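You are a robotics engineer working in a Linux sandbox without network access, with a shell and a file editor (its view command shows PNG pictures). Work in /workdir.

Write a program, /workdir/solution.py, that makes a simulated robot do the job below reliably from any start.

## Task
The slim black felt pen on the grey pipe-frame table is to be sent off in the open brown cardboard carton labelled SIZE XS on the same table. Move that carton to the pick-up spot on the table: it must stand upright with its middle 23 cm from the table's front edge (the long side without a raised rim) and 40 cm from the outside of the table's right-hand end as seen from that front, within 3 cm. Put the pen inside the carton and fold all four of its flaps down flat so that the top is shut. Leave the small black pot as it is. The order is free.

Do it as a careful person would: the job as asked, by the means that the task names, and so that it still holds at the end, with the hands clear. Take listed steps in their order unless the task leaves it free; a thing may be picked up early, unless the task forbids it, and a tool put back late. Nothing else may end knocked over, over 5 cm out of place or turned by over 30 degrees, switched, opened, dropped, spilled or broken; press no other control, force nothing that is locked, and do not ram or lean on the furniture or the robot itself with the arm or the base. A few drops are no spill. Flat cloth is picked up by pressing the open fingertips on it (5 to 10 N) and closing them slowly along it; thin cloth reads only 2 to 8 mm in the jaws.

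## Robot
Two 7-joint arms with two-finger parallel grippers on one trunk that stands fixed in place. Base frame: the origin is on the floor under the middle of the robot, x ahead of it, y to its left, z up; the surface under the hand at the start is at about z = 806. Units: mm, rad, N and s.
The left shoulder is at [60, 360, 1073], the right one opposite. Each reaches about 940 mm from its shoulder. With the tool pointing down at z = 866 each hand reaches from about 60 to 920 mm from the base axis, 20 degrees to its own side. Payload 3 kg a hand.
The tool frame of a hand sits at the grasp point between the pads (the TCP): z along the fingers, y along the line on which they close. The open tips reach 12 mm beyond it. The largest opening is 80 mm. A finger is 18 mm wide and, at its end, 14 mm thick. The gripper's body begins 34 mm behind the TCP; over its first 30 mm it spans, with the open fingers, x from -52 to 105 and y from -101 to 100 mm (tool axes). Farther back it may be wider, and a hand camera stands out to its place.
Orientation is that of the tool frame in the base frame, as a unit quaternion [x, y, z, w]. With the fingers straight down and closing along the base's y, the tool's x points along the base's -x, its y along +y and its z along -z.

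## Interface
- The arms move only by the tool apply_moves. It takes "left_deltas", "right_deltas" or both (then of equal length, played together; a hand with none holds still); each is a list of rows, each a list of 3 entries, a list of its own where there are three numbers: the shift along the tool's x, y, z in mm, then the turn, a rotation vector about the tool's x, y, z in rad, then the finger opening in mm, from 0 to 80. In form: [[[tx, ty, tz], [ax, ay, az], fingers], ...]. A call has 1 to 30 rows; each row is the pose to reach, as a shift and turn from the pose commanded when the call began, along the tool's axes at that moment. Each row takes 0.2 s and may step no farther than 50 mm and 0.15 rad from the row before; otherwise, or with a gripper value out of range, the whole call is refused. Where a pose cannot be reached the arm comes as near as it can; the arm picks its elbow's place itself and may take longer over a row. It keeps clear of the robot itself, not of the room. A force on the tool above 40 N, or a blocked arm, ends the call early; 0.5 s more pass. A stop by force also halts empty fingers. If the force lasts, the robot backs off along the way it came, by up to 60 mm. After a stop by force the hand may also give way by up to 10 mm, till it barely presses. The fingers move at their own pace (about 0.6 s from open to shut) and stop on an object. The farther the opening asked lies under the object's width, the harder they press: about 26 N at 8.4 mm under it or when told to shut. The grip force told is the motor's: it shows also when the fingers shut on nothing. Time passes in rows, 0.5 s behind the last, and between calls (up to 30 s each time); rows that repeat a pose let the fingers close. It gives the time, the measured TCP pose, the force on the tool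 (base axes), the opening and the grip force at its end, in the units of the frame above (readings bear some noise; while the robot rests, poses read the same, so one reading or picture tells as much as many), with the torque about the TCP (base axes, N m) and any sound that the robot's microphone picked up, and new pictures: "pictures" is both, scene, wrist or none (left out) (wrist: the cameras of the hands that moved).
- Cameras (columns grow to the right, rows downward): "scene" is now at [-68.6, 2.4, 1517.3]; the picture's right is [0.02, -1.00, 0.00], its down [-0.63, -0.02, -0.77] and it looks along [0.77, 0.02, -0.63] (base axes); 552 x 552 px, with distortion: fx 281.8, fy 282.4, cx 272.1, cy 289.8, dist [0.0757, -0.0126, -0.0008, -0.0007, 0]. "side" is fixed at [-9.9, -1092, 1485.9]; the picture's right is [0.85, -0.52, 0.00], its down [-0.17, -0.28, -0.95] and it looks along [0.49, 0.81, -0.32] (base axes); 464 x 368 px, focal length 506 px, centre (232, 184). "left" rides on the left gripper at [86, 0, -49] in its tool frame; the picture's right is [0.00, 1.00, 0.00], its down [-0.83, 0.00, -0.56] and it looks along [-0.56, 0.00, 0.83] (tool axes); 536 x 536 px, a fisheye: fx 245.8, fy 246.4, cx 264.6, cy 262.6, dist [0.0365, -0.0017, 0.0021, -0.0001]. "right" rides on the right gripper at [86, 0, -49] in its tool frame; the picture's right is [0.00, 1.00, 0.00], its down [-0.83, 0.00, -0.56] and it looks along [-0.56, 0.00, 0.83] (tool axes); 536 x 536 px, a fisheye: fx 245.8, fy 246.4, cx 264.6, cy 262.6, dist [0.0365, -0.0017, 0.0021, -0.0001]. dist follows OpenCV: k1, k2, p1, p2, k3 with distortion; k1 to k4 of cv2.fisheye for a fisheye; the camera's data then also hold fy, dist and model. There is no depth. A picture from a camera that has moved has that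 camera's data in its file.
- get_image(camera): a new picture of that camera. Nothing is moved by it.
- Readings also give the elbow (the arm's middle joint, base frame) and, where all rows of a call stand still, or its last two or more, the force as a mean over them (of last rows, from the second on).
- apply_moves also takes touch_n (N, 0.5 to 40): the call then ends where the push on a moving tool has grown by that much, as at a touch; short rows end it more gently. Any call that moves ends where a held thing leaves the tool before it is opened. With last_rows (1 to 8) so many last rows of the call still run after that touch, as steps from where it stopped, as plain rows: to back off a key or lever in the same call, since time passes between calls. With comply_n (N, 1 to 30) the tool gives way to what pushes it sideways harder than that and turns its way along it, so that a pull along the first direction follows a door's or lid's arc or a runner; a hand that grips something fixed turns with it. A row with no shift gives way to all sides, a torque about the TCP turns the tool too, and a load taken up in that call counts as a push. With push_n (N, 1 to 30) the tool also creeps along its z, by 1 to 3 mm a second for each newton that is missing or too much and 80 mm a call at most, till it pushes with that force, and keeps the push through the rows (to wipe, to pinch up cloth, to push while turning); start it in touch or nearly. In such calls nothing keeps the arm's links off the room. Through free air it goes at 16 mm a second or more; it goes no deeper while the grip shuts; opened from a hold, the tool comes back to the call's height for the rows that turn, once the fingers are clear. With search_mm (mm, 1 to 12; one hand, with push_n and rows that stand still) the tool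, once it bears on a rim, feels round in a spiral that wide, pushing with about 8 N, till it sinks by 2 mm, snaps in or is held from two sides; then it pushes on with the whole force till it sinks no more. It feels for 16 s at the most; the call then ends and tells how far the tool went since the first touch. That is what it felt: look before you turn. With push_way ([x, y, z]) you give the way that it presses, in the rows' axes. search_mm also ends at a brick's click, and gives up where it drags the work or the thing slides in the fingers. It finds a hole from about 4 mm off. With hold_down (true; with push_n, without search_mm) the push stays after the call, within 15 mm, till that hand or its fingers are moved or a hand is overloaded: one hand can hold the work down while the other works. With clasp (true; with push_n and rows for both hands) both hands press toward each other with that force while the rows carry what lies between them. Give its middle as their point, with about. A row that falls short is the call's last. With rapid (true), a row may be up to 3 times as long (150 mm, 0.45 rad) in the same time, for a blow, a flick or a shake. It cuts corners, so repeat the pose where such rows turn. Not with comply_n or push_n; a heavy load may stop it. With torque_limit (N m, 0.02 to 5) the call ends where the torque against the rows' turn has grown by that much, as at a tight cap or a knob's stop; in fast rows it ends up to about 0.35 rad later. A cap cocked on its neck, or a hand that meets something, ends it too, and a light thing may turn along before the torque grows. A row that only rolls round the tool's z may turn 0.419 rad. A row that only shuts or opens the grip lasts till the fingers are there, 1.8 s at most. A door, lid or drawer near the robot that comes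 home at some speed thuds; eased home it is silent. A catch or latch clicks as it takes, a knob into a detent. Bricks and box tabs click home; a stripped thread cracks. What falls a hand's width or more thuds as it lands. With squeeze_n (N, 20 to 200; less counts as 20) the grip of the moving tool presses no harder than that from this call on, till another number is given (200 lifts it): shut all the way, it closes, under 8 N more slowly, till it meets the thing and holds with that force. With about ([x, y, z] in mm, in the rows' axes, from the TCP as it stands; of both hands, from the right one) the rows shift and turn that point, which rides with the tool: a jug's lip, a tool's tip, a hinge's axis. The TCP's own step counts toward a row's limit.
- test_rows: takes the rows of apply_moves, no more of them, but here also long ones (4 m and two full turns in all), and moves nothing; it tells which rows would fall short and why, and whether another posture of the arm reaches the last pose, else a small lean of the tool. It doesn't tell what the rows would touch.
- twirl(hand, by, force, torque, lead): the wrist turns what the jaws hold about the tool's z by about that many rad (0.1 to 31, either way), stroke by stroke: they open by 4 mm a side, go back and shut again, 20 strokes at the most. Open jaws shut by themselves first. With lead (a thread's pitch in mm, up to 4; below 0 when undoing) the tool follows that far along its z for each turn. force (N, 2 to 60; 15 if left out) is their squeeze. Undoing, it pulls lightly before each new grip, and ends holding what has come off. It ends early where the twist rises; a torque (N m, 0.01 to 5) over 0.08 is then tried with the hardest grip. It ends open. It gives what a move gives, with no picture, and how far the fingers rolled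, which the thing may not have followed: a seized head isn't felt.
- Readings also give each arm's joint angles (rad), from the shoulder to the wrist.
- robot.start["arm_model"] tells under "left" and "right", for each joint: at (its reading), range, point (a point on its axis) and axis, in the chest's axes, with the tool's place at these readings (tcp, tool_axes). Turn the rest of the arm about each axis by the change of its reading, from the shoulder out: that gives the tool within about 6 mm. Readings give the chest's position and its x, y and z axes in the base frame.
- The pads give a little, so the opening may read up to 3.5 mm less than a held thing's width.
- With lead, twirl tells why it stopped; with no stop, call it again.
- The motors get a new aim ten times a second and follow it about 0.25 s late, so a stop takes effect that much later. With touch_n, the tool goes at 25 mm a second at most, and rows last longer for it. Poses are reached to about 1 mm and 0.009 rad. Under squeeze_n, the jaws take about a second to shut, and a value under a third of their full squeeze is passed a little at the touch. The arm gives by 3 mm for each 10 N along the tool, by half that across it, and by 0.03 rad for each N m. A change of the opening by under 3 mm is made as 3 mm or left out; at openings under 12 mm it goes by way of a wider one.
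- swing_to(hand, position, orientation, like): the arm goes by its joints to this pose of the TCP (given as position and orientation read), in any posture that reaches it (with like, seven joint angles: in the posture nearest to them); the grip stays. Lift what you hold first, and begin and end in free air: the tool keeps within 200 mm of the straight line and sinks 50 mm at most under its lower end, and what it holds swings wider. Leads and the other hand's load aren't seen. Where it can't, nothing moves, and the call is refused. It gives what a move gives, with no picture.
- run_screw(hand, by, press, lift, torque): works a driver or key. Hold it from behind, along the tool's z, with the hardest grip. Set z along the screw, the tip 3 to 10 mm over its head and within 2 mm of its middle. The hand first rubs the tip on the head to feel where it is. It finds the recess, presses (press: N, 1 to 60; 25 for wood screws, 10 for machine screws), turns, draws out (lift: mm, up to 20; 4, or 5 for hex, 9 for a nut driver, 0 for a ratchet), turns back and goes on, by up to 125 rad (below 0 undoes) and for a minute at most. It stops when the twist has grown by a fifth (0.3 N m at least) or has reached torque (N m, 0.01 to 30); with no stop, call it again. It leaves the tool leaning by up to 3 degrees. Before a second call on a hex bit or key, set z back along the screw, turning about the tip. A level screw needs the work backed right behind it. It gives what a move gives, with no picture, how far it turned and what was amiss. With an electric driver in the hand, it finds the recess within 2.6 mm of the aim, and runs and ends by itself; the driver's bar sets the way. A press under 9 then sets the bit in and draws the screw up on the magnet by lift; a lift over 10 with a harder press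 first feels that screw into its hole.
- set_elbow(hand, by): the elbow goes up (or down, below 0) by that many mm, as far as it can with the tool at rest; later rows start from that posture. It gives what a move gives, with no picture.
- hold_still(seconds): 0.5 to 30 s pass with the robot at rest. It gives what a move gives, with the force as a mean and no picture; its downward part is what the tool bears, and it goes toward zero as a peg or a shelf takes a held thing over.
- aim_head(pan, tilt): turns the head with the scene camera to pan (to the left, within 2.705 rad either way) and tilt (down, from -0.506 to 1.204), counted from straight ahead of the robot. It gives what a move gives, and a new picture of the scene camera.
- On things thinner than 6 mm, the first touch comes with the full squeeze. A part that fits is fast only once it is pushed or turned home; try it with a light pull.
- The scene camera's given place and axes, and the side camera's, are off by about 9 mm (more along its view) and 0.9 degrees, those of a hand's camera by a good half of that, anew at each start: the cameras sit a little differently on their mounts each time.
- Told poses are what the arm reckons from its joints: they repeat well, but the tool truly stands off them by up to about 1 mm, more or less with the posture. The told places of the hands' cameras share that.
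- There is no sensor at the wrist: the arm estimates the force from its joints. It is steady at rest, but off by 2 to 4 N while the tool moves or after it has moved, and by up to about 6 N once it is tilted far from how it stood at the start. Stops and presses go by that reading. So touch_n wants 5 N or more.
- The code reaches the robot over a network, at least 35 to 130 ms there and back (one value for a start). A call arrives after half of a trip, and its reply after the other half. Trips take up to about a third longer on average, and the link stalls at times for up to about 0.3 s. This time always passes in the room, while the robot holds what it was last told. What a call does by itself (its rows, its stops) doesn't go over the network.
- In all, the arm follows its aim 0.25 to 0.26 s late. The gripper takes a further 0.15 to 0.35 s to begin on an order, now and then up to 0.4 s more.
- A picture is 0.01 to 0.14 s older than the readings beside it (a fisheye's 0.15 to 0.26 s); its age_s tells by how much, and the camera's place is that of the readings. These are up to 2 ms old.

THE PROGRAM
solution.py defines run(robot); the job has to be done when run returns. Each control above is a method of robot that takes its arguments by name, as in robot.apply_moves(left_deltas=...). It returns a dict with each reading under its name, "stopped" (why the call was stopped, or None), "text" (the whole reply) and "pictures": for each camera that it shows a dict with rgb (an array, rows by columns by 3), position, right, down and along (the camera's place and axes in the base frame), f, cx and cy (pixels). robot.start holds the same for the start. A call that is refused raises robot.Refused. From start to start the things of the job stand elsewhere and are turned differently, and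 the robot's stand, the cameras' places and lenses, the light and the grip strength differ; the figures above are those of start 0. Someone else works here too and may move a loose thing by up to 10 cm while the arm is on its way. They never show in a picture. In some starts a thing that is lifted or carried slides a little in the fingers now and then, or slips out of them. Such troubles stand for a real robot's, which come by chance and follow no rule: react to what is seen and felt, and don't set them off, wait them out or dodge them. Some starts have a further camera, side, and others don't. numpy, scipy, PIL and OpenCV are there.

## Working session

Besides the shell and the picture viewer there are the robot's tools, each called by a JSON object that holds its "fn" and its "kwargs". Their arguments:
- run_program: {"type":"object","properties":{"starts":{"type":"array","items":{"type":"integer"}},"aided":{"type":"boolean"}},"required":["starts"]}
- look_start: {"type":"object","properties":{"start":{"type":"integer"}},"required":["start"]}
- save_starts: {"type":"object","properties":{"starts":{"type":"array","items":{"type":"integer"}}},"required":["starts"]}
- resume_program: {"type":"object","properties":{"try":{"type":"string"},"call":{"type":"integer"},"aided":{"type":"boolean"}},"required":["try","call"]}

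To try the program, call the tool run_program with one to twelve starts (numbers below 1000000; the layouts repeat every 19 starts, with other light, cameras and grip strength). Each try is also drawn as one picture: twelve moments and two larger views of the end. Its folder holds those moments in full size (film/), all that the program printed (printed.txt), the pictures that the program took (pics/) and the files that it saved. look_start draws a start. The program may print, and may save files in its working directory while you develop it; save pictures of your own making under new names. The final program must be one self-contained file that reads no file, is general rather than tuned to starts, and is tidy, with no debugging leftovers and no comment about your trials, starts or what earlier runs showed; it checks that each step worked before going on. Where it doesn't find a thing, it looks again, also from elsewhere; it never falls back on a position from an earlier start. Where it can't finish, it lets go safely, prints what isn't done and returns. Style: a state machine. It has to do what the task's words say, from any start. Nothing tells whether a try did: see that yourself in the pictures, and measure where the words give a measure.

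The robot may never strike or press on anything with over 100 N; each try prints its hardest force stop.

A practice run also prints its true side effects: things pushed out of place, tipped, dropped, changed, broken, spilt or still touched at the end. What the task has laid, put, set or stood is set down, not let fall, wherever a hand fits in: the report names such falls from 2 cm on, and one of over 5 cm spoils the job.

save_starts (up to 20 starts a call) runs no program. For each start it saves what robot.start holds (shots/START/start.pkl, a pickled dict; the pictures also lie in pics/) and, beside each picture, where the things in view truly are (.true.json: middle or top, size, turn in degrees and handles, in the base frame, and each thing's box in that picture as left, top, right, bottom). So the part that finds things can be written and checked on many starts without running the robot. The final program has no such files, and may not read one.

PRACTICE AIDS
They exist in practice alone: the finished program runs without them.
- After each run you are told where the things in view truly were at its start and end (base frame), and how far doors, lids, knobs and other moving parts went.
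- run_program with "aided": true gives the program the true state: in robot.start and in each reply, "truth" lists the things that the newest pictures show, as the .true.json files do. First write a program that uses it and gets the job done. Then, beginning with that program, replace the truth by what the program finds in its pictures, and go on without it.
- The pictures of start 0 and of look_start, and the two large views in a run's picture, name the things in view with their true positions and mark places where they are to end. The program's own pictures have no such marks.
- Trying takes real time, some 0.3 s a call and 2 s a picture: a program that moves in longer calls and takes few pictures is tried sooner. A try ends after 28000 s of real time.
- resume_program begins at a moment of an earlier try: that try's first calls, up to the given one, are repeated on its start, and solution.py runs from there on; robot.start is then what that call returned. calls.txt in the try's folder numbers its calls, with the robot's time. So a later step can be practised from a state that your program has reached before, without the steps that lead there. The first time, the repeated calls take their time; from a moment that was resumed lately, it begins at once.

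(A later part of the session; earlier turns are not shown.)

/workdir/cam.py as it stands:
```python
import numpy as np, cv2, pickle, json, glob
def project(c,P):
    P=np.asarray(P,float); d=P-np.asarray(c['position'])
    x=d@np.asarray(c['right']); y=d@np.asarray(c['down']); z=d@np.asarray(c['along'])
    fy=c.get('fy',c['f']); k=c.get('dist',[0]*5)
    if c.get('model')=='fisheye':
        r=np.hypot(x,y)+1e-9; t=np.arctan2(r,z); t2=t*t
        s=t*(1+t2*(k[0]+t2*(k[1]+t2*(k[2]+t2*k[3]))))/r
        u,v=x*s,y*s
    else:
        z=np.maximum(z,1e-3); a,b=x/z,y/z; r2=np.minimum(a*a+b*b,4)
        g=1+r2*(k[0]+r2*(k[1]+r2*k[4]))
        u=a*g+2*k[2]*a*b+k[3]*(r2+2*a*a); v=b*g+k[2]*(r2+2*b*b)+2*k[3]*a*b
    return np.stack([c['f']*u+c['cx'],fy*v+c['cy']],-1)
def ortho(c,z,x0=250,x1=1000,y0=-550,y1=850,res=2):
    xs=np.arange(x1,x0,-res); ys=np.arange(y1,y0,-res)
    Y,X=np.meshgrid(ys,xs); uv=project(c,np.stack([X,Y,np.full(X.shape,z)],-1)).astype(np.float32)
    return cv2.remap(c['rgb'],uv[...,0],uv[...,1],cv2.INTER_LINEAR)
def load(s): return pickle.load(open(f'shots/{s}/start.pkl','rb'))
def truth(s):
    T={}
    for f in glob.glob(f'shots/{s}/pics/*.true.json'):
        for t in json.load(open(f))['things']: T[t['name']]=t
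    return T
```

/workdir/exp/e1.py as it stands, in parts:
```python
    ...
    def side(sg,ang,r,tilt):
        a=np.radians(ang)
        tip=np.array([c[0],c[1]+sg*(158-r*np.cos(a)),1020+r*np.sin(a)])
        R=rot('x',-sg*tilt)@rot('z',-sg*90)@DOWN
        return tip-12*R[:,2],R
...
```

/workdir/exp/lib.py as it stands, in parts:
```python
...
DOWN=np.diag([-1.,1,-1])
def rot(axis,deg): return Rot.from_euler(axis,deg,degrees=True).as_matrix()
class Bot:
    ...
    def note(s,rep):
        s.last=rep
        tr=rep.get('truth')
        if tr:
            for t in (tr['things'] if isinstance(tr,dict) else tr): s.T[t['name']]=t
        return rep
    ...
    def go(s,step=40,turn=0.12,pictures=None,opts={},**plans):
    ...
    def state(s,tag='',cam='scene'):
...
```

{"fn": "run_program", "kwargs": {"starts": [12,13], "aided": true}}

```text
start 12: the program ran to its end; ended at 31 s after 23 calls; force stops 0; side effects: none; picture: runs/007_start12/film.png
truly, at the start (base frame, mm): packing carton middle [701.0, -252.0, 913.0], turned -90.0 degrees; slim felt pen middle [469.0, 339.0, 813.0], turned 96.0 degrees; left flap middle [701.0, -38.0, 1003.0], turned to 198.1 degrees (shut 0.0, open 112.0); right flap middle [701.0, -466.0, 1003.0], turned to 198.1 degrees (shut 0.0, open 112.0); front flap middle [554.0, -252.0, 1076.0], turned to 114.0 degrees (shut 0.0, open 112.0); back flap middle [848.0, -252.0, 1076.0], turned to 114.0 degrees (shut 0.0, open 112.0)
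truly, at the end (base frame, mm): packing carton middle [582.0, -99.0, 913.0], turned -90.0 degrees; pipe table top [630.0, -170.0, 806.0], turned -90.0 degrees; slim felt pen middle [469.0, 339.0, 813.0], turned 96.0 degrees; left flap middle [583.0, 115.0, 1002.0], turned to 198.4 degrees (shut 0.0, open 112.0); right flap middle [581.0, -313.0, 1002.0], turned to 198.4 degrees (shut 0.0, open 112.0); front flap middle [435.0, -99.0, 1076.0], turned to 114.2 degrees (shut 0.0, open 112.0); back flap middle [729.0, -100.0, 1076.0], turned to 114.2 degrees (shut 0.0, open 112.0)
truly, parts that move: left flap turns from 0 (shut) to 112 (open) degrees: 198.1 at the start, 198.1 to 198.4 on the way, 198.4 at the end; right flap turns from 0 (shut) to 112 (open) degrees: 198.1 at the start, 198.1 to 198.4 on the way, 198.4 at the end; front flap turns from 0 (shut) to 112 (open) degrees: 114 at the start, 114 to 114.2 on the way, 114.2 at the end; back flap turns from 0 (shut) to 112 (open) degrees: 114 at the start, 114 to 114.2 on the way, 114.2 at the end
1, 0.874, 0.169, 0.955, 0.016, 1.222, -0.969]
  t=17.5 right [ 701.1 -393.9 1002.6] err [0.1 2.1 0.6] 0.005 F [0.2, 5.2, 1.4] w 80.0 q [-0.115, 0.358, 0.021, 1.765, 0.194, 1.047, -1.766]
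144 [0.2, -7.5, 2.1] [0.3, 5.3, 1.4]
  t=19.8 left [ 699.4 -109.6 1002.1] err [-1.6 -3.6  0.1] 0.004 F [2.2, -15.3, 1.2] w 80.0 q [0.51, 0.867, 0.169, 0.969, 0.016, 1.215, -0.963]
  t=19.8 right [ 701.  -393.4 1002. ] err [0.  4.6 0. ] 0.007 F [-2.7, 14.0, 3.4] w 80.0 q [-0.112, 0.353, 0.021, 1.773, 0.188, 1.035, -1.765]
146 [2.1, -15.3, 1.4] [-2.5, 14.0, 3.2]
## spread [700.0, -251.0, 913.0] -90.0 0 {'left': 198.2, 'right': 198.2, 'front': 114.1, 'back': 114.1} [469.0, 339.0, 813.0]
  t=24.3 left [ 638.7  -34.8 1002.3] err [-1.8 -4.8  0.3] 0.004 F [2.8, -26.8, 3.0] w 79.8 q [0.405, 0.483, 0.195, 1.609, 0.065, 0.96, -1.031]
  t=24.3 right [ 640.4 -318.9 1002.1] err [-0.1  3.1  0.1] 0.007 F [1.0, 22.1, 3.2] w 80.0 q [-0.04, 0.171, 0.073, 2.04, 0.197, 0.93, -1.663]
## moved [640.0, -177.0, 913.0] -90.0 0 {'left': 198.3, 'right': 198.3, 'front': 114.1, 'back': 114.1} [469.0, 339.0, 813.0]
  t=27.6 left [ 580.1   42.3 1002.5] err [ 0.1 -3.7  0.5] 0.007 F [0.7, -34.5, 1.9] w 79.8 q [0.319, 0.216, 0.208, 2.0, 0.134, 0.848, -1.14]
  t=27.6 right [ 580.6 -242.2 1002.1] err [0.6 3.8 0.1] 0.005 F [0.0, 29.8, 0.6] w 80.0 q [0.037, 0.026, 0.147, 2.238, 0.216, 0.855, -1.531]
## moved [580.0, -100.0, 913.0] -90.0 0 {'left': 198.3, 'right': 198.3, 'front': 114.2, 'back': 114.2} [469.0, 339.0, 813.0]
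SHORT clock: 29.1
left_position: [583.5, 39.1, 999.6]
left_orientation: [0.7, 0.708, -0.064, 0.066]
left_force: [-0.5, 1.2, -0.9]
left_moment: [-0.27, -0.11, 0.15]
left_width: 80.0
left_gripper_force: 0.1
left_joint angles: [0.318, 0.232, 0.209, 1.993, 0.148, 0.834, -1.134]
left_elbow: [198.0, 297.0, 1362
  t=29.1 left [583.5  39.1 999.6] err [ 3.5 14.1 -2.4] 0.015 F [-0.5, 1.2, -0.9] w 80.0 q [0.318, 0.232, 0.209, 1.993, 0.148, 0.834, -1.134]
  t=29.1 right [ 581.2 -238.1 1002. ] err [  1.2 -13.1   0. ] 0.014 F [-0.1, -2.1, -0.9] w 80.0 q [0.038, 0.033, 0.148, 2.229, 0.236, 0.86, -1.529]
  t=31.0 left [ 579.7   25.4 1200.3] err [-0.3  0.4  0.3] 0.008 F [-1.2, 0.7, 0.4] w 80.0 q [0.316, 0.126, 0.225, 1.607, 0.133, 1.328, -1.061]
  t=31.0 right [ 580.8 -225.3 1200.3] err [ 0.8 -0.3  0.3] 0.003 F [-0.8, 0.1, -1.8] w 80.0 q [0.042, -0.103, 0.143, 1.868, 0.192, 1.349, -1.426]
## out [582.0, -99.0, 913.0] -90.0 0 {'left': 198.4, 'right': 198.4, 'front': 114.2, 'back': 114.2} [469.0, 339.0, 813.0]

start 13: the program ran to its end; ended at 27 s after 21 calls; force stops 0; side effects: none; picture: runs/007_start13/film.png
truly, at the start (base frame, mm): packing carton middle [499.0, -203.0, 913.0], turned -90.0 degrees; pipe table top [580.0, -170.0, 806.0], turned -90.0 degrees; slim felt pen middle [526.0, 526.0, 813.0], turned -68.0 degrees; left flap middle [499.0, 11.0, 1003.0], turned to 198.1 degrees (shut 0.0, open 112.0); right flap middle [499.0, -417.0, 1003.0], turned to 198.1 degrees (shut 0.0, open 112.0); front flap middle [351.0, -203.0, 1075.0], turned to 115.7 degrees (shut 0.0, open 112.0); back flap middle [645.0, -203.0, 1076.0], turned to 113.9 degrees (shut 0.0, open 112.0)
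truly, at the end (base frame, mm): packing carton middle [581.0, -50.0, 913.0], turned -90.0 degrees; pipe table top [580.0, -170.0, 806.0], turned -90.0 degrees; slim felt pen middle [526.0, 526.0, 813.0], turned -68.0 degrees; left flap middle [581.0, 163.0, 1002.0], turned to 198.3 degrees (shut 0.0, open 112.0); right flap middle [580.0, -264.0, 1002.0], turned to 198.2 degrees (shut 0.0, open 112.0); front flap middle [432.0, -50.0, 1075.0], turned to 115.8 degrees (shut 0.0, open 112.0); back flap middle [727.0, -51.0, 1076.0], turned to 114.0 degrees (shut 0.0, open 112.0)
truly, parts that move: left flap turns from 0 (shut) to 112 (open) degrees: 198.1 at the start, 198.1 to 198.3 on the way, 198.3 at the end; right flap turns from 0 (shut) to 112 (open) degrees: 198.1 at the start, 198.1 to 198.2 on the way, 198.2 at the end; front flap turns from 0 (shut) to 112 (open) degrees: 115.7 at the start, 115.7 to 115.8 on the way, 115.8 at the end; back flap turns from 0 (shut) to 112 (open) degrees: 113.9 at the start, 113.9 to 114 on the way, 114 at the end
9, -0.911]
  t=11.6 right [ 499.  -343.9 1001.9] err [ 0.  -0.9 -0.1] 0.003 F [0.8, 1.8, -2.0] w 80.0 q [0.414, -0.251, -0.428, 2.522, 0.096, 0.853, -1.637]
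140 [-1.9, 0.5, 0.8] [0.7, 2.1, -2.1]
  t=13.6 left [ 499.4  -61.  1001.9] err [ 0.4  0.  -0.1] 0.007 F [-1.8, -0.4, 0.5] w 80.0 q [0.497, 0.206, 0.25, 2.028, 0.11, 0.805, -0.899]
  t=13.6 right [ 499.  -344.5 1001.8] err [ 0.   0.5 -0.2] 0.006 F [0.3, 1.8, -2.0] w 80.0 q [0.412, -0.253, -0.424, 2.525, 0.089, 0.846, -1.632]
142 [-1.9, -0.6, 0.7] [0.1, 1.8, -2.2]
  t=15.7 left [ 498.4  -60.8 1002.1] err [-0.6 -1.8  0.1] 0.006 F [-0.4, -6.5, 0.1] w 79.8 q [0.497, 0.199, 0.251, 2.04, 0.113, 0.787, -0.902]
  t=15.7 right [ 498.7 -344.8 1001.8] err [-0.3  2.2 -0.2] 0.009 F [0.1, 8.2, -1.4] w 80.0 q [0.41, -0.253, -0.424, 2.525, 0.086, 0.846, -1.632]
144 [-0.6, -6.5, -0.1] [0.1, 8.1, -1.5]
## spread [498.0, -203.0, 913.0] -90.0 0 {'left': 198.2, 'right': 198.1, 'front': 115.7, 'back': 114.0} [526.0, 526.0, 813.0]
  t=19.9 left [ 538.9   15.3 1002.5] err [-0.6 -2.2  0.5] 0.004 F [-1.4, -10.4, 0.1] w 79.8 q [0.396, 0.155, 0.204, 2.089, 0.152, 0.805, -1.073]
  t=19.9 right [ 539.3 -269.  1002.3] err [-0.2  1.5  0.3] 0.007 F [-2.0, 8.8, 1.4] w 79.6 q [0.496, -0.103, -0.353, 2.382, 0.188, 0.845, -1.555]
## moved [539.0, -127.0, 913.0] -90.0 0 {'left': 198.2, 'right': 198.2, 'front': 115.7, 'back': 114.0} [526.0, 526.0, 813.0]
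  t=23.1 left [ 580.2   91.9 1002.6] err [ 0.2 -2.1  0.6] 0.005 F [-0.4, -14.7, 1.8] w 80.0 q [0.3, 0.154, 0.147, 2.082, 0.175, 0.843, -1.239]
  t=23.1 right [ 580.1 -192.8 1002.3] err [0.1 1.2 0.3] 0.007 F [-0.9, 13.3, 0.1] w 79.6 q [0.553, 0.061, -0.283, 2.196, 0.243, 0.86, -1.461]
## moved [580.0, -51.0, 913.0] -90.0 0 {'left': 198.3, 'right': 198.2, 'front': 115.8, 'back': 114.0} [526.0, 526.0, 813.0]
  t=24.6 left [ 580.9   80.6 1000.8] err [ 0.9  5.6 -1.2] 0.002 F [-0.6, 2.8, -0.3] w 80.0 q [0.307, 0.171, 0.155, 2.065, 0.178, 0.838, -1.227]
  t=24.6 right [ 581.  -180.4 1002.9] err [ 1.  -5.4  0.9] 0.011 F [0.0, -2.1, -1.6] w 80.0 q [0.562, 0.066, -0.272, 2.192, 0.255, 0.845, -1.438]
  t=26.4 left [ 581.1   76.3 1200.4] err [1.1 1.3 0.4] 0.007 F [-1.0, 0.5, -1.3] w 80.0 q [0.293, 0.047, 0.159, 1.702, 0.159, 1.323, -1.154]
  t=26.4 right [ 580.3 -175.7 1200. ] err [ 0.3 -0.7  0. ] 0.009 F [-1.9, 2.0, 0.1] w 80.0 q [0.539, -0.072, -0.248, 1.838, 0.161, 1.325, -1.307]
## out [581.0, -50.0, 913.0] -90.0 0 {'left': 198.3, 'right': 198.2, 'front': 115.8, 'back': 114.0} [526.0, 526.0, 813.0]
```

```bash
cd /workdir; cat > exp/e4.py <<'E'
def run(robot):
    b=Bot(robot); b.state('start',None)
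    c=np.array(b.T['packing carton']['centre']); goal=np.array([630,0,0.])
    def hands(c,dy,z,tilt=10):
        return {h:[(np.array([c[0],c[1]+sg*dy,z]),rot('x',-sg*tilt)@rot('z',-sg*90)@DOWN,80)] for h,sg in(('left',1),('right',-1))}
    b.go(**hands(c,130,1200))
    b.go(**hands(c,120,1060))
    b.go(**hands(c,120,1002),step=10)
    b.go(**hands(c,144,1002),step=4)
    b.go(**hands(goal,144,1002),step=10)
    b.go(**hands(goal,125,1002),step=5)
    b.go(**hands(goal,125,1200)); b.state('out')
    b.go(right=[(np.array([450,-400,1200.]),rot('x',60)@rot('z',90)@DOWN)])
    c=np.array(b.T['packing carton']['centre']); c[2]=0
    def trial(dx,dy,R,tag,elbow=0):
        b.go(left=[(c+[dx,dy,1180],R,13)])
        b.go(left=[(c+[dx,dy,930],R,13)])
        if elbow: b.note(robot.set_elbow(hand='left',by=elbow))
        a0=b.T['front flap']['now']; c0=np.array(b.T['packing carton']['centre'])
        for z in (900,880,860,845,830):
            r=b.go(left=[(c+[dx,dy,z],R)],step=10,pictures='scene'); b.state(f'{tag} z={z} elbow {r["left_elbow"]}',None)
            if abs(b.T['front flap']['now']-a0)>0.4 or r['stopped'] or np.linalg.norm(c0-b.T['packing carton']['centre'])>1.5: break
        robot.get_image(camera='side'); robot.get_image(camera='right')
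        b.go(left=[(c+[dx,dy,1180],R,13)])
    trial(50,35,DOWN,'plain')
    trial(15,35,rot('y',12)@DOWN,'back tilt')
    trial(50,0,DOWN,'elbow',-60)
E
cat exp/lib.py exp/e4.py > solution.py
```

```text
(no output)
```

{"fn": "run_program", "kwargs": {"starts": [0], "aided": true}}

```text
start 0: the program ran to its end; ended at 50 s after 34 calls; force stops 0; side effects: none; picture: runs/008_start0/film.png
truly, at the start (base frame, mm): packing carton middle [632.0, -164.0, 913.0], turned -90.0 degrees; pipe table top [630.0, -120.0, 806.0], turned -90.0 degrees; slim felt pen middle [593.0, 532.0, 813.0], turned -178.0 degrees; left flap middle [632.0, 50.0, 1003.0], turned to 198.1 degrees (shut 0.0, open 112.0); right flap middle [632.0, -378.0, 1003.0], turned to 198.1 degrees (shut 0.0, open 112.0); front flap middle [485.0, -164.0, 1076.0], turned to 114.0 degrees (shut 0.0, open 112.0); back flap middle [779.0, -164.0, 1076.0], turned to 114.0 degrees (shut 0.0, open 112.0)
truly, at the end (base frame, mm): packing carton middle [629.0, 1.0, 913.0], turned -90.0 degrees; pipe table top [630.0, -120.0, 806.0], turned -90.0 degrees; slim felt pen middle [593.0, 532.0, 813.0], turned -178.0 degrees; left flap middle [630.0, 214.0, 1002.0], turned to 198.2 degrees (shut 0.0, open 112.0); right flap middle [629.0, -213.0, 1002.0], turned to 198.2 degrees (shut 0.0, open 112.0); front flap middle [476.0, 1.0, 1072.0], turned to 121.5 degrees (shut 0.0, open 112.0); back flap middle [776.0, 0.0, 1076.0], turned to 114.1 degrees (shut 0.0, open 112.0)
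truly, parts that move: left flap turns from 0 (shut) to 112 (open) degrees: 198.1 at the start, 198.1 to 198.2 on the way, 198.2 at the end; right flap turns from 0 (shut) to 112 (open) degrees: 198.1 at the start, 198.1 to 198.2 on the way, 198.2 at the end; front flap turns from 0 (shut) to 112 (open) degrees: 114 at the start, 114 to 121.5 on the way, 121.5 at the end; back flap turns from 0 (shut) to 112 (open) degrees: 114 at the start, 114 to 114.1 on the way, 114.1 at the end
3.7 left [642.9  35.4 928.9] err [-1.1 -0.6 -1.1] 0.009 F [-2.1, 0.2, 0.7] w 13.0 q [0.504, 0.616, -0.028, 1.518, 0.129, 1.197, 0.422]
  t=34.8 left [643.8  36.5 900.4] err [-0.2  0.5  0.4] 0.007 F [-1.9, 0.3, 0.6] w 13.0 q [0.504, 0.658, -0.028, 1.525, 0.122, 1.154, 0.415]
## back tilt z=900 elbow [286.9, 236.9, 1273.2] [629.0, 1.0, 913.0] -90.0 0 {'left': 198.2, 'right': 198.2, 'front': 117.0, 'back': 114.1} [593.0, 532.0, 813.0]
  t=36.0 left [644.1  35.5 879.2] err [ 0.1 -0.5 -0.8] 0.007 F [-1.0, 0.3, 1.2] w 13.0 q [0.506, 0.684, -0.028, 1.538, 0.122, 1.105, 0.421]
## back tilt z=880 elbow [291.8, 234.1, 1265.8] [629.0, 1.0, 913.0] -90.0 0 {'left': 198.2, 'right': 198.2, 'front': 117.0, 'back': 114.1} [593.0, 532.0, 813.0]
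  t=37.0 left [643.9  36.7 859.8] err [-0.1  0.7 -0.2] 0.006 F [-1.9, 0.5, 1.1] w 13.0 q [0.501, 0.717, -0.024, 1.534, 0.127, 1.084, 0.415]
## back tilt z=860 elbow [298.0, 232.0, 1257.0] [629.0, 1.0, 913.0] -90.0 0 {'left': 198.2, 'right': 198.2, 'front': 117.0, 'back': 114.1} [593.0, 532.0, 813.0]
  t=38.0 left [644.4  35.7 846.1] err [ 0.4 -0.3  1.1] 0.009 F [-1.6, 0.2, 1.5] w 13.0 q [0.497, 0.74, -0.017, 1.536, 0.131, 1.058, 0.4]
## back tilt z=845 elbow [300.9, 230.8, 1251.1] [629.0, 1.0, 913.0] -90.0 0 {'left': 198.2, 'right': 198.2, 'front': 117.0, 'back': 114.1} [593.0, 532.0, 813.0]
  t=39.1 left [643.8  36.  829.6] err [-0.2  0.  -0.4] 0.005 F [-0.6, 0.4, 1.1] w 13.0 q [0.501, 0.766, -0.021, 1.534, 0.129, 1.033, 0.412]
## back tilt z=830 elbow [305.1, 228.1, 1243.0] [629.0, 1.0, 913.0] -90.0 0 {'left': 198.2, 'right': 198.2, 'front': 117.0, 'back': 114.1} [593.0, 532.0, 813.0]
  t=41.7 left [ 643.2   37.1 1180.3] err [-0.8  1.1  0.3] 0.005 F [-1.4, 0.3, 0.2] w 13.0 q [0.478, 0.562, -0.009, 0.956, 0.099, 1.806, 0.489]
  t=42.6 left [ 678.5    0.3 1180. ] err [-0.5 -0.7  0. ] 0.007 F [0.7, -0.3, 2.2] w 13.0 q [0.539, 0.613, -0.024, 0.904, 0.016, 1.627, 0.517]
  t=44.6 left [680.1   0.1 929.8] err [ 1.1 -0.9 -0.2] 0.006 F [-0.2, -0.1, 1.3] w 13.0 q [0.569, 0.663, -0.054, 1.471, 0.04, 1.005, 0.508]
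  t=47.8 left [679.4   2.5 900.3] err [0.4 1.5 0.3] 0.006 F [-1.6, -0.3, 1.7] w 13.0 q [1.239, 1.025, -1.031, 1.44, 0.909, 1.192, 0.089]
## elbow z=900 elbow [222.2, 107.0, 1200.9] [629.0, 1.0, 913.0] -90.0 0 {'left': 198.2, 'right': 198.2, 'front': 121.5, 'back': 114.1} [593.0, 532.0, 813.0]
  t=50.1 left [ 679.9   -0.3 1180.2] err [ 0.9 -1.3  0.2] 0.007 F [-1.8, -1.0, 1.2] w 13.0 q [1.019, 0.84, -1.096, 0.848, 0.742, 1.763, 0.271]
```

```bash
cd /workdir; grep "##" runs/008_start0/printed.txt; ls runs/008_start0/pics/*side.png runs/008_start0/pics/*right.png; python3 -c "
from PIL import Image; import glob
fs=sorted(glob.glob('runs/008_start0/pics/*side.png'))[1:3]+sorted(glob.glob('runs/008_start0/pics/*right.png'))[1:3]
W=Image.new('RGB',(1600,1400))
for i,f in enumerate(fs):
    im=Image.open(f); im=im.resize((800,int(800*im.height/im.width)),Image.BICUBIC); W.paste(im,((i%2)*800,(i//2)*630))
W.save('v/z.png')"
```

```text
## start [632.0, -164.0, 913.0] -90.0 0 {'left': 198.1, 'right': 198.1, 'front': 114.0, 'back': 114.0} [593.0, 532.0, 813.0]
## out [629.0, 1.0, 913.0] -90.0 0 {'left': 198.2, 'right': 198.2, 'front': 114.1, 'back': 114.1} [593.0, 532.0, 813.0]
## plain z=900 elbow [284.0, 236.0, 1276.0] [629.0, 1.0, 913.0] -90.0 0 {'left': 198.2, 'right': 198.2, 'front': 114.1, 'back': 114.1} [593.0, 532.0, 813.0]
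## plain z=880 elbow [290.0, 234.0, 1267.9] [629.0, 1.0, 913.0] -90.0 0 {'left': 198.2, 'right': 198.2, 'front': 114.1, 'back': 114.1} [593.0, 532.0, 813.0]
## plain z=860 elbow [295.2, 230.9, 1260.0] [629.0, 1.0, 913.0] -90.0 0 {'left': 198.2, 'right': 198.2, 'front': 117.0, 'back': 114.1} [593.0, 532.0, 813.0]
## back tilt z=900 elbow [286.9, 236.9, 1273.2] [629.0, 1.0, 913.0] -90.0 0 {'left': 198.2, 'right': 198.2, 'front': 117.0, 'back': 114.1} [593.0, 532.0, 813.0]
## back tilt z=880 elbow [291.8, 234.1, 1265.8] [629.0, 1.0, 913.0] -90.0 0 {'left': 198.2, 'right': 198.2, 'front': 117.0, 'back': 114.1} [593.0, 532.0, 813.0]
## back tilt z=860 elbow [298.0, 232.0, 1257.0] [629.0, 1.0, 913.0] -90.0 0 {'left': 198.2, 'right': 198.2, 'front': 117.0, 'back': 114.1} [593.0, 532.0, 813.0]
## back tilt z=845 elbow [300.9, 230.8, 1251.1] [629.0, 1.0, 913.0] -90.0 0 {'left': 198.2, 'right': 198.2, 'front': 117.0, 'back': 114.1} [593.0, 532.0, 813.0]
## back tilt z=830 elbow [305.1, 228.1, 1243.0] [629.0, 1.0, 913.0] -90.0 0 {'left': 198.2, 'right': 198.2, 'front': 117.0, 'back': 114.1} [593.0, 532.0, 813.0]
## elbow z=900 elbow [222.2, 107.0, 1200.9] [629.0, 1.0, 913.0] -90.0 0 {'left': 198.2, 'right': 198.2, 'front': 121.5, 'back': 114.1} [593.0, 532.0, 813.0]
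runs/008_start0/pics/000_right.png
runs/008_start0/pics/000_side.png
runs/008_start0/pics/018_side.png
runs/008_start0/pics/019_right.png
runs/008_start0/pics/029_side.png
runs/008_start0/pics/030_right.png
runs/008_start0/pics/037_side.png
runs/008_start0/pics/038_right.png
```

View /workdir/v/z.png

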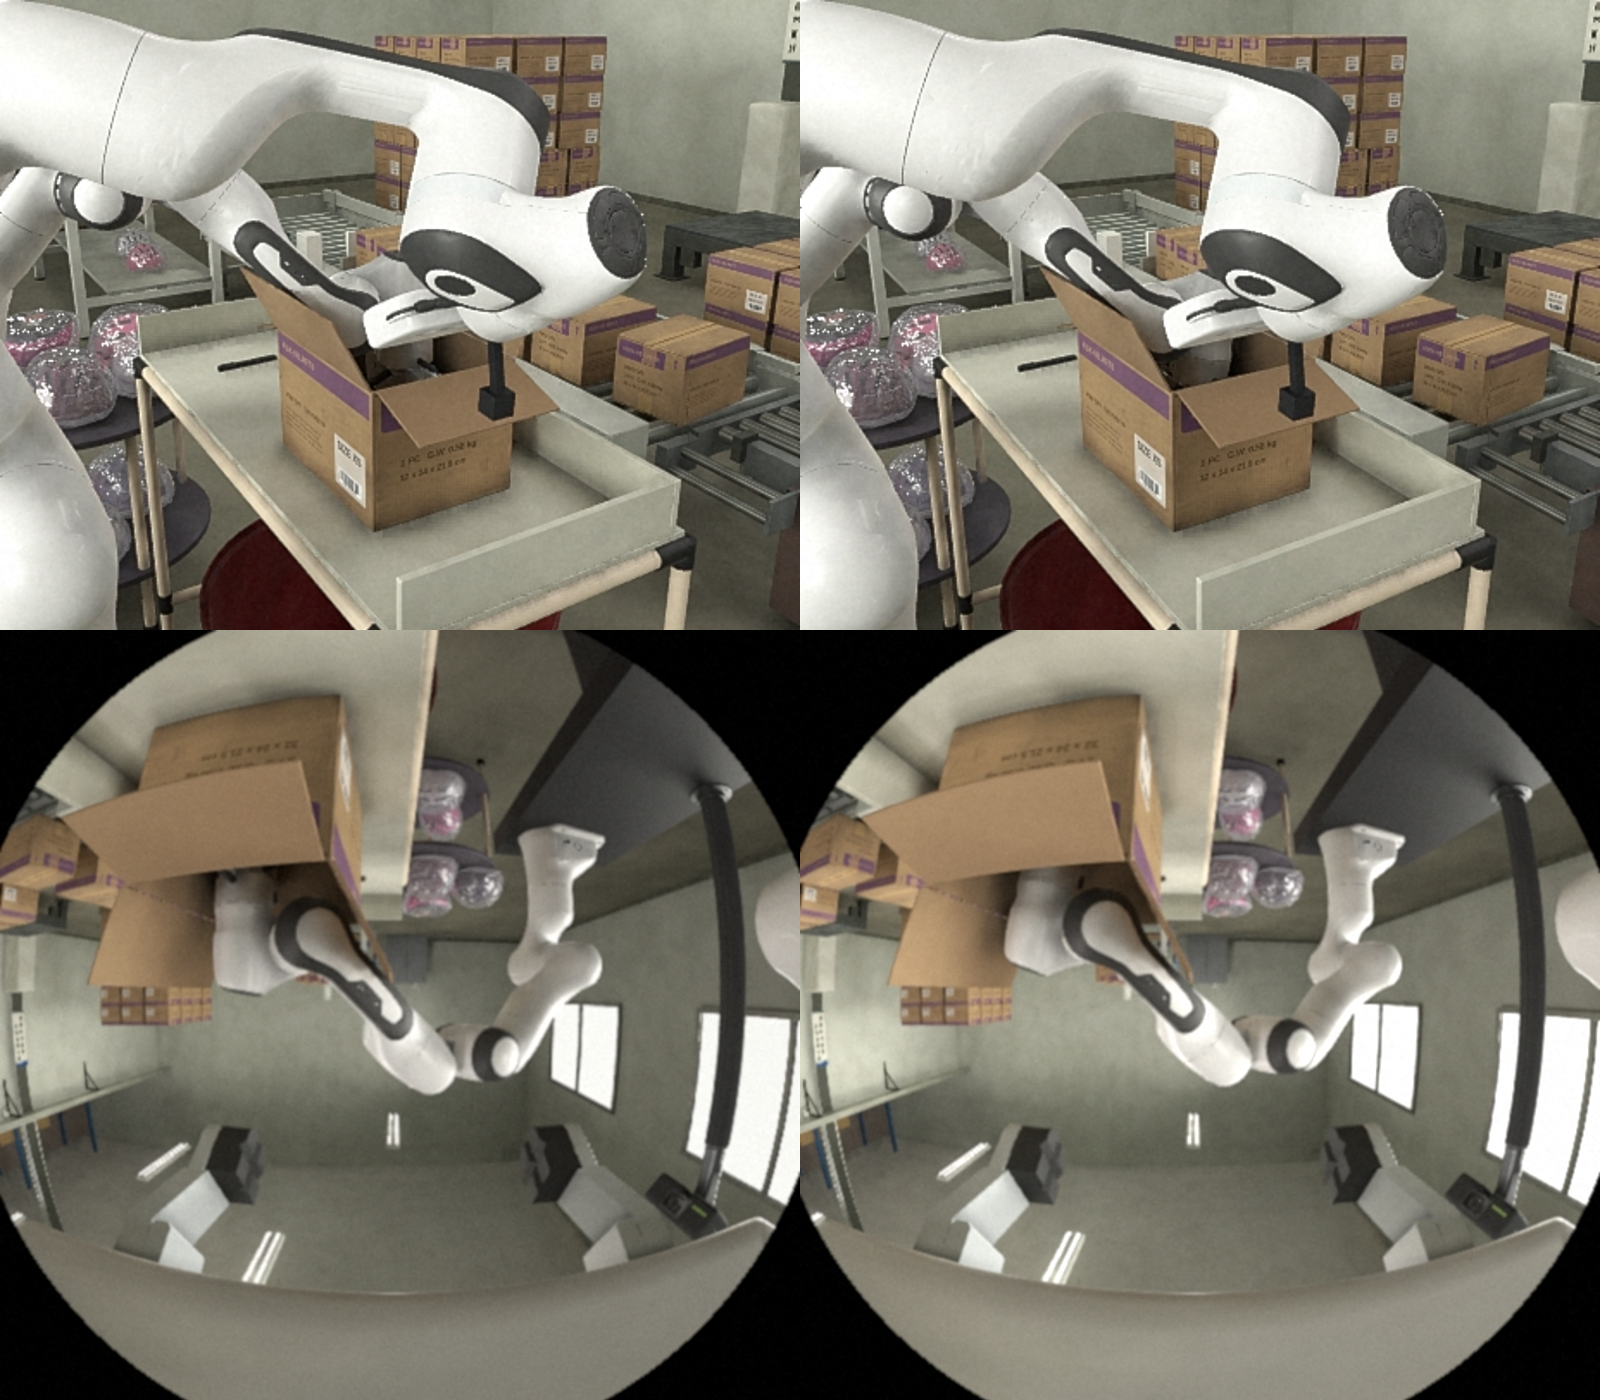

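```bash
cd /workdir; cat >> cam.py <<'E'
GOAL={0:(630,0),1:(630,-50),2:(630,-50),3:(580,-100),4:(630,-100),5:(580,-100),6:(630,-50),8:(580,-50),9:(630,0),10:(630,-50),12:(630,-50),13:(580,-50),14:(580,-50),15:(630,-50),16:(630,-100),17:(580,-100),18:(630,-50)}
E
python3 -c "
from cam import *
from PIL import Image
rows=[]
for z in (892.6,806):
  for c in ('right','left','scene'):
    acc=[]
    for s,g in GOAL.items():
        d=load(s); x0=g[0]-230; y0=g[1]-400
        o=ortho(d['pictures'][c],z,x0-80,x0+560,y0-80,y0+1220,res=1.4).astype(float); acc.append(o/np.median(o[150:350,200:400])*150)
    o=np.clip(np.median(acc,0),0,255).astype(np.uint8).copy()
    for x in range(0,560,100):
        for y in range(0,1220,100): cv2.circle(o,(int(round((1220-y)/1.4)),int(round((560-x)/1.4))),1,(255,0,0),-1)
    rows.append(o)
Image.fromarray(np.hstack([np.vstack(rows[:3]),np.vstack(rows[3:])])).save('v/o.png')
"
```

```text
(no output)
```

View /workdir/v/o.png

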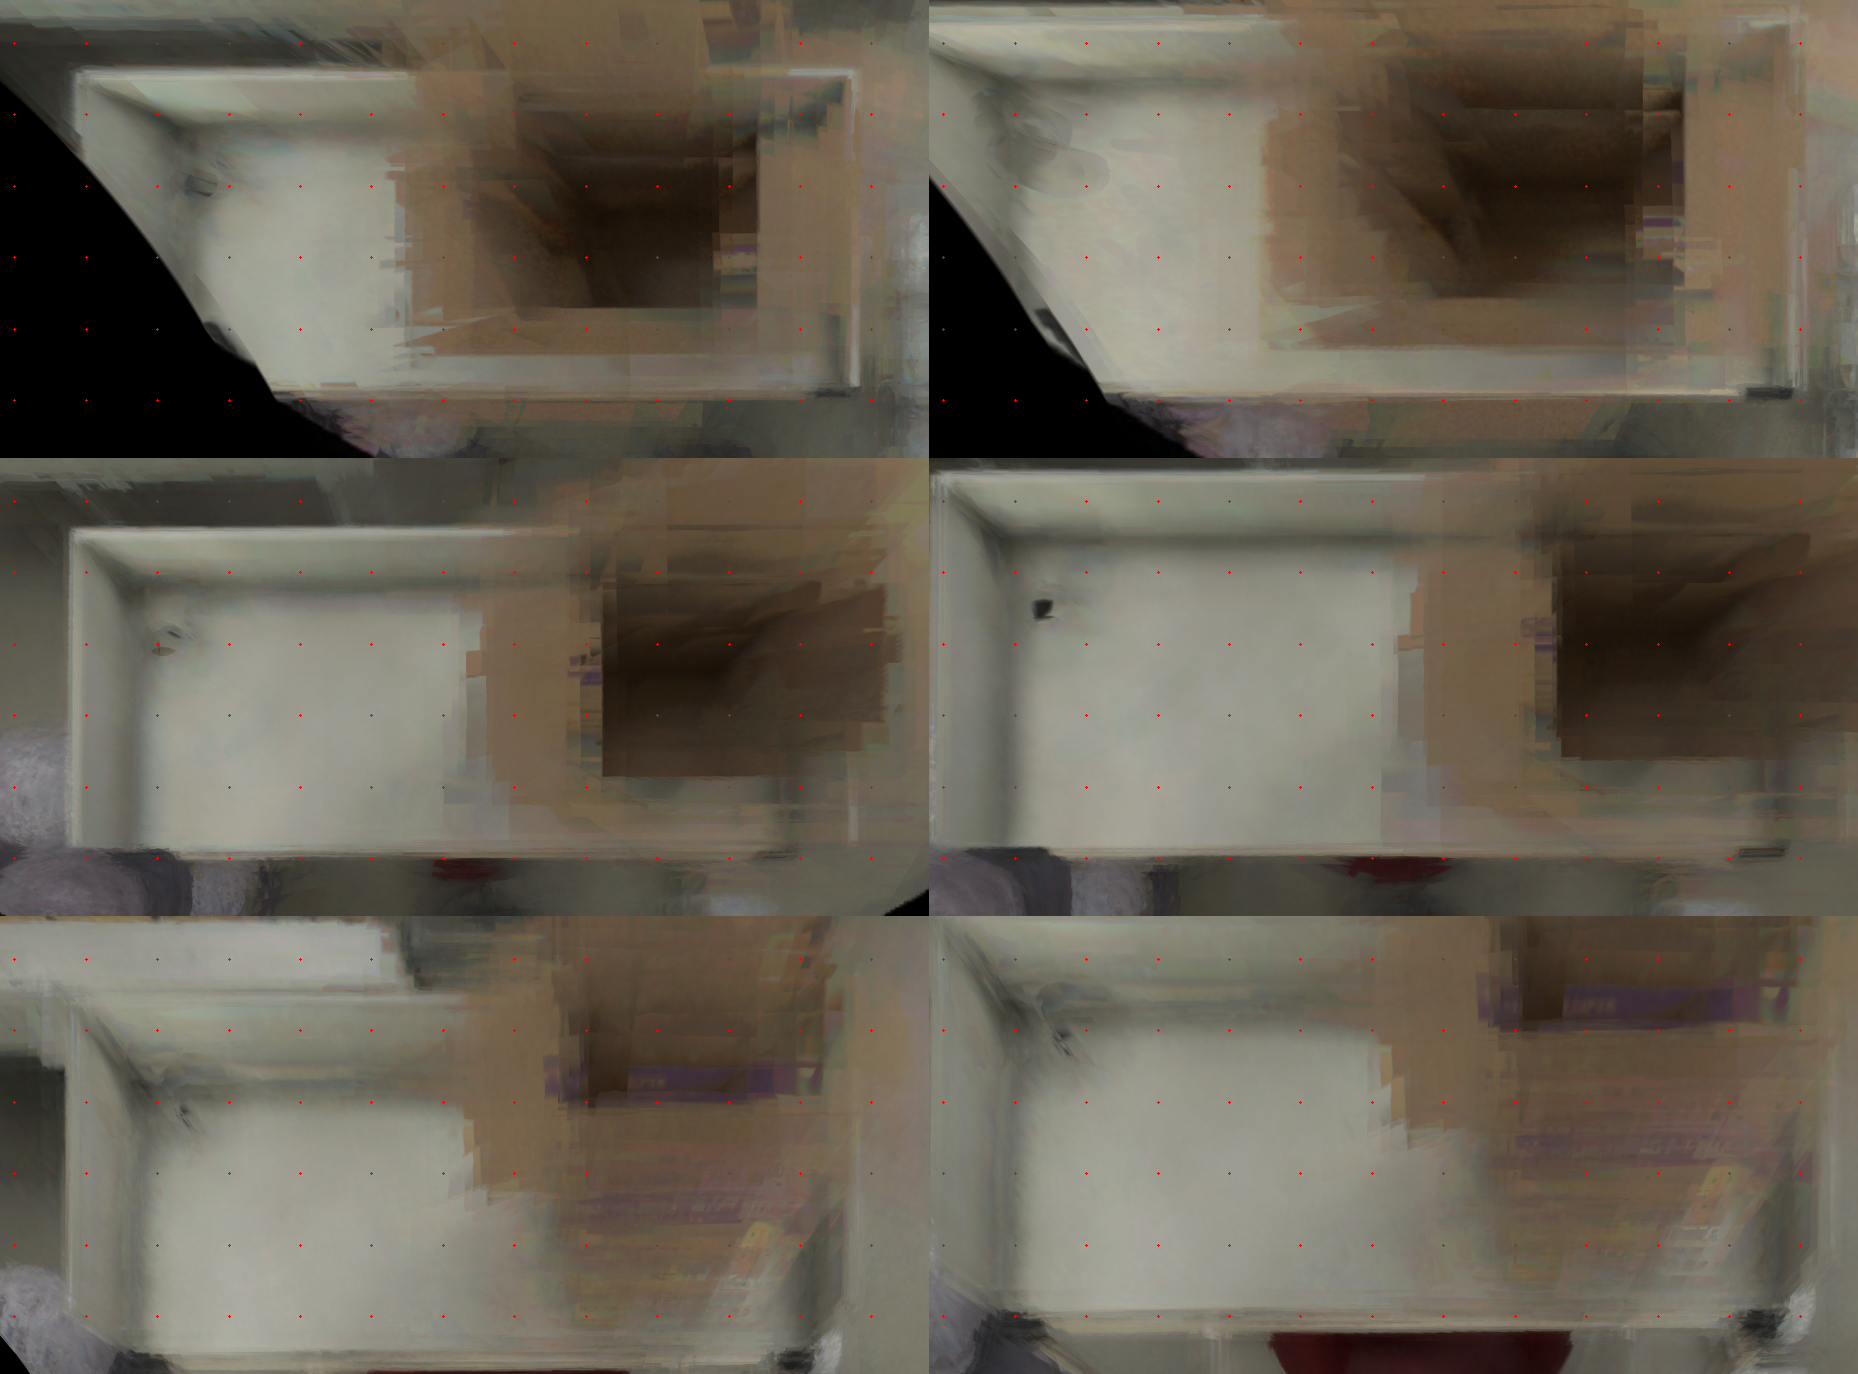

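```bash
cd /workdir; cat > exp/e5.py <<'E'
UP=np.array([0,0,1.])
def run(robot):
    b=Bot(robot); b.state('start',None); rec=[]
    def look(tag):
        P={}
        for cam in('scene','left','right'):
            r=robot.get_image(camera=cam); P[cam]=r['pictures'][cam]
            for t in r['truth']: b.T[t['name']]=t
        if not rec: print('get_image keys',list(r))
        rec.append(dict(tag=tag,pictures=P,truth=dict(b.T),read={k:v for k,v in b.last.items() if k not in('pictures','truth')})); pickle.dump(rec,open('looks.pkl','wb'))
        b.state(tag,None)
        c=np.array(b.T['packing carton']['centre']); c[2]=0
        return c
    def park():
        return {h:[(np.array([480,sg*330,1290.]),DOWN,80)] for h,sg in(('left',1),('right',-1))}
    b.go(**park()); c=look('park')
    t=b.T.get('pipe table',{'top':[630,-170]})['top']; goal=np.array([t[0],t[1]+120,0.])
    def hands(c,dy,z,tilt=10):
        return {h:[(np.array([c[0],c[1]+sg*dy,z]),rot('x',-sg*tilt)@rot('z',-sg*90)@DOWN,80)] for h,sg in(('left',1),('right',-1))}
    b.go(**hands(c,140,1190)); c=look('hover')
    b.go(**hands(c,120,1080))
    b.go(**hands(c,120,1002),step=10); b.state('in')
    b.go(**hands(c,144,1002),step=4)
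    b.go(**hands(goal,143,1002),step=10)
    b.go(**hands(goal,125,1002),step=5)
    b.go(**hands(goal,140,1190)); b.go(**park()); c=look('moved')
    def grasp():
        pen=b.T['slim felt pen']; p=np.array(pen['centre']); yaw=(pen['yaw']+90)%180-90
        R=rot('z',yaw)@rot('y',13)@DOWN
        y=R[:,1]*np.sign(R[1,1]); p=p-(22*y if p[1]-goal[1]>590 else 0); p[2]=821.5
        return p,R
    p,R=grasp()
    b.go(left=[(np.array([p[0],p[1],1200]),R),(p+[0,0,130],R)]); look('pen hover')
    p,R=grasp()
    b.go(left=[(p+[0,0,130],R),(p+[0,0,25],R)],step=25)
    b.go(left=[(p,R)],step=4,opts=dict(touch_n=8))
    b.go(left=[(p,R,0)]*2); print('grip',b.last['left_gripper_force']); b.state('gripped','left')
    b.go(left=[(p+[0,0,30],R)],step=10)
    b.go(left=[(np.array([p[0],p[1],1190]),R)],step=25); c=look('lifted')
    R=rot('y',13)@DOWN
    b.go(left=[(c+[12,38,1190],R)],step=25); b.note(robot.set_elbow(hand='left',by=100))
    b.go(left=[(c+[12,38,850],R)],step=25); b.state('deep','left')
    b.go(left=[(c+[12,38,820],R)],step=2,opts=dict(touch_n=6)); b.state('down','left')
    p=b.pose('left')[0]
    b.go(left=[(p+[0,0,1],R,40)]*2); b.state('open','left')
    b.go(left=[(p+[0,0,150],R)],step=25,pictures='wrist')
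    b.go(left=[(p+[0,0,370],R)],pictures='wrist')
    b.go(**park()); c=look('pen in')
    def fold(name,h,o,half,L,zh,yaw,w,off,tmin,tmax):
        o=np.array(o,float); a=np.cross(UP,o); H=c+o*half+UP*zh
        th0=b.T[name+' flap']['now']
        def pose(th,away=0,back=0):
            tau=np.clip(th-100,tmin,tmax); t=np.radians(th); be=np.radians(th-90-tau); bp=max(be,0)
            d=-np.cos(t)*o+np.sin(t)*UP; n=np.sin(t)*o+np.cos(t)*UP
            u=-np.cos(bp)*d+np.sin(bp)*n; m=np.sin(bp)*d+np.cos(bp)*n
            R=Rot.from_rotvec(a*np.radians(tau)).as_matrix()@rot('z',yaw)@DOWN
            tip=H+L*d+22*u+(9*np.cos(min(be,0))+2+away)*m+off*np.array([0,1,0])
            y=R[:,1]*np.sign(R[:,1]@o)
            return tip-(12+back)*R[:,2]-((w/2+7)*y if w else 0),R,w
        p,R,_=pose(th0,18,45)
        b.go(**{h:[(np.array([p[0],p[1],max(p[2],1175)]),R,w),(p,R)]}); b.state(name+' before')
        b.go(**{h:[pose(th0,18)]},step=15)
        b.go(**{h:[pose(th) for th in np.linspace(th0,25,int((th0-25)/7))]},step=15); b.state(name+' swept')
        R=rot('z',yaw)@DOWN; q=H-85*o+UP*14; p=b.pose(h)
        b.go(**{h:[(p[0]+UP*15,p[1],0),(q+UP*65,R,0),(q+UP*8,R)]},step=15)
        b.go(**{h:[(q-UP*6,R)]},step=1.5,opts=dict(touch_n=6)); b.state(name+' pressed')
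        b.go(**{h:[(q+UP*160,R)]}); b.go(**park())
    fold('left','left',[0,1,0],158,117,1020,-90,0,0,5,60); c=look('left shut')
    fold('right','right',[0,-1,0],158,117,1020,90,0,0,5,60); c=look('right shut')
    fold('back','right',[1,0,0],121,120,1022,90,80,-110,-10,-10); c=look('back shut')
    fold('front','right',[-1,0,0],121,120,1022,0,0,0,0,25); c=look('front shut')
    b.note(robot.hold_still(seconds=20)); b.state('end')
E
cat exp/lib.py exp/e5.py > solution.py
```

```text
(no output)
```

{"fn": "run_program", "kwargs": {"starts": [0], "aided": true}}

```text
start 0: the program ran to its end; ended at 165 s after 102 calls; force stops 0; side effects: none; picture: runs/009_start0/film.png
truly, at the start (base frame, mm): packing carton middle [632.0, -164.0, 913.0], turned -90.0 degrees; pipe table top [630.0, -120.0, 806.0], turned -90.0 degrees; slim felt pen middle [593.0, 532.0, 813.0], turned -178.0 degrees; left flap middle [632.0, 50.0, 1003.0], turned to 198.1 degrees (shut 0.0, open 112.0); right flap middle [632.0, -378.0, 1003.0], turned to 198.1 degrees (shut 0.0, open 112.0); front flap middle [485.0, -164.0, 1076.0], turned to 114.0 degrees (shut 0.0, open 112.0); back flap middle [779.0, -164.0, 1076.0], turned to 114.0 degrees (shut 0.0, open 112.0)
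truly, at the end (base frame, mm): packing carton middle [629.0, -4.0, 913.0], turned -90.0 degrees; slim felt pen middle [642.0, 35.0, 819.0], turned -180.0 degrees; left flap middle [629.0, 95.0, 1019.0], turned to -0.0 degrees (shut 0.0, open 112.0); right flap middle [629.0, -104.0, 1019.0], turned to -0.0 degrees (shut 0.0, open 112.0); front flap middle [568.0, -4.0, 1023.0], turned to -0.0 degrees (shut 0.0, open 112.0); back flap middle [690.0, -4.0, 1023.0], turned to -0.0 degrees (shut 0.0, open 112.0)
truly, parts that move: left flap turns from 0 (shut) to 112 (open) degrees: 198.1 at the start, -0 to 198.3 on the way, -0 at the end; right flap turns from 0 (shut) to 112 (open) degrees: 198.1 at the start, -0 to 198.4 on the way, -0 at the end; front flap turns from 0 (shut) to 112 (open) degrees: 114 at the start, -0 to 116.3 on the way, -0 at the end; back flap turns from 0 (shut) to 112 (open) degrees: 114 at the start, -0 to 114.3 on the way, -0 at the end
, 35.0, 819.0]
  t=123.7 right [ 664.5   -4.4 1196.2] err [-0.5 -0.4  0.2] 0.008 F [-0.7, 0.4, 1.8] w 0.0 q [0.724, 0.553, -0.316, 0.986, 0.164, 1.618, -1.105]
  t=127.1 left [ 480.1  330.2 1289.9] err [ 0.1  0.2 -0.1] 0.002 F [-1.4, -0.2, 1.6] w 80.0 q [1.92, 0.745, -2.332, 1.885, 0.529, 1.789, -0.44]
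  t=127.1 right [ 482.1 -331.2 1289.8] err [ 2.1 -1.2 -0.2] 0.003 F [1.1, -0.5, 2.7] w 79.9 q [0.637, -0.442, -0.424, 1.911, -0.176, 1.637, 0.239]
## back shut [629.0, -4.0, 913.0] -90.0 0 {'left': -0.0, 'right': -0.0, 'front': 116.3, 'back': -0.0} [642.0, 35.0, 819.0]
  t=130.2 right [ 415.3   -4.  1155.2] err [-1.9  0.   0.2] 0.006 F [0.5, -0.3, 3.3] w 0.0 q [0.791, -0.288, 0.054, 2.222, -0.229, 1.03, 0.939]
## front before [629.0, -4.0, 913.0] -90.0 0 {'left': -0.0, 'right': -0.0, 'front': 116.3, 'back': -0.0} [642.0, 35.0, 819.0]
  t=131.7 right [ 430.    -3.9 1112. ] err [0.2 0.1 0.2] 0.007 F [0.6, -0.4, 2.5] w 0.0 q [0.77, -0.23, 0.047, 2.278, -0.243, 0.909, 0.953]
  t=135.7 right [ 594.    -3.7 1081.6] err [-0.4  0.3  0.9] 0.009 F [-0.9, 0.7, 1.5] w 0.0 q [0.654, 0.279, -0.073, 1.672, 0.017, 1.189, 0.572]
## front swept [629.0, -4.0, 913.0] -90.0 0 {'left': -0.0, 'right': -0.0, 'front': 24.8, 'back': -0.0} [642.0, 35.0, 819.0]
  t=137.6 right [ 593.3   -4.3 1044. ] err [ 0.3 -0.3  0. ] 0.007 F [-1.0, 1.4, 1.7] w 0.0 q [0.702, 0.309, -0.126, 1.73, 0.042, 1.112, 0.565]
STOP stopped in row 9 (right hand): the force on the tool changed by as much as was asked; the commanded pose now lies on the row's line, as far along as the tool got
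  t=139.8 right [ 593.1   -4.  1036.1] err [0.1 0.  6.1] 0.005 F [0.4, 0.4, 0.2] w 0.0 q [0.7, 0.312, -0.124, 1.742, 0.042, 1.091, 0.565]
## front pressed [629.0, -4.0, 913.0] -90.0 0 {'left': -0.0, 'right': -0.0, 'front': -0.0, 'back': -0.0} [642.0, 35.0, 819.0]
  t=141.3 right [ 592.7   -4.7 1196. ] err [-0.3 -0.7  0. ] 0.007 F [-0.3, 0.5, 1.7] w 0.0 q [0.682, 0.264, -0.112, 1.403, 0.028, 1.473, 0.565]
  t=143.7 left [ 480.4  330.4 1289.8] err [ 0.4  0.4 -0.2] 0.002 F [-1.9, -1.2, 2.3] w 80.0 q [1.918, 0.745, -2.332, 1.885, 0.529, 1.789, -0.44]
  t=143.7 right [ 479.4 -329.9 1289.2] err [-0.6  0.1 -0.8] 0.004 F [0.1, 0.5, 0.5] w 80.0 q [0.496, -0.429, -0.319, 1.923, -0.127, 1.628, 0.195]
## front shut [629.0, -4.0, 913.0] -90.0 0 {'left': -0.0, 'right': -0.0, 'front': -0.0, 'back': -0.0} [642.0, 35.0, 819.0]
## end [629.0, -4.0, 913.0] -90.0 0 {'left': -0.0, 'right': -0.0, 'front': -0.0, 'back': -0.0} [642.0, 35.0, 819.0]
```

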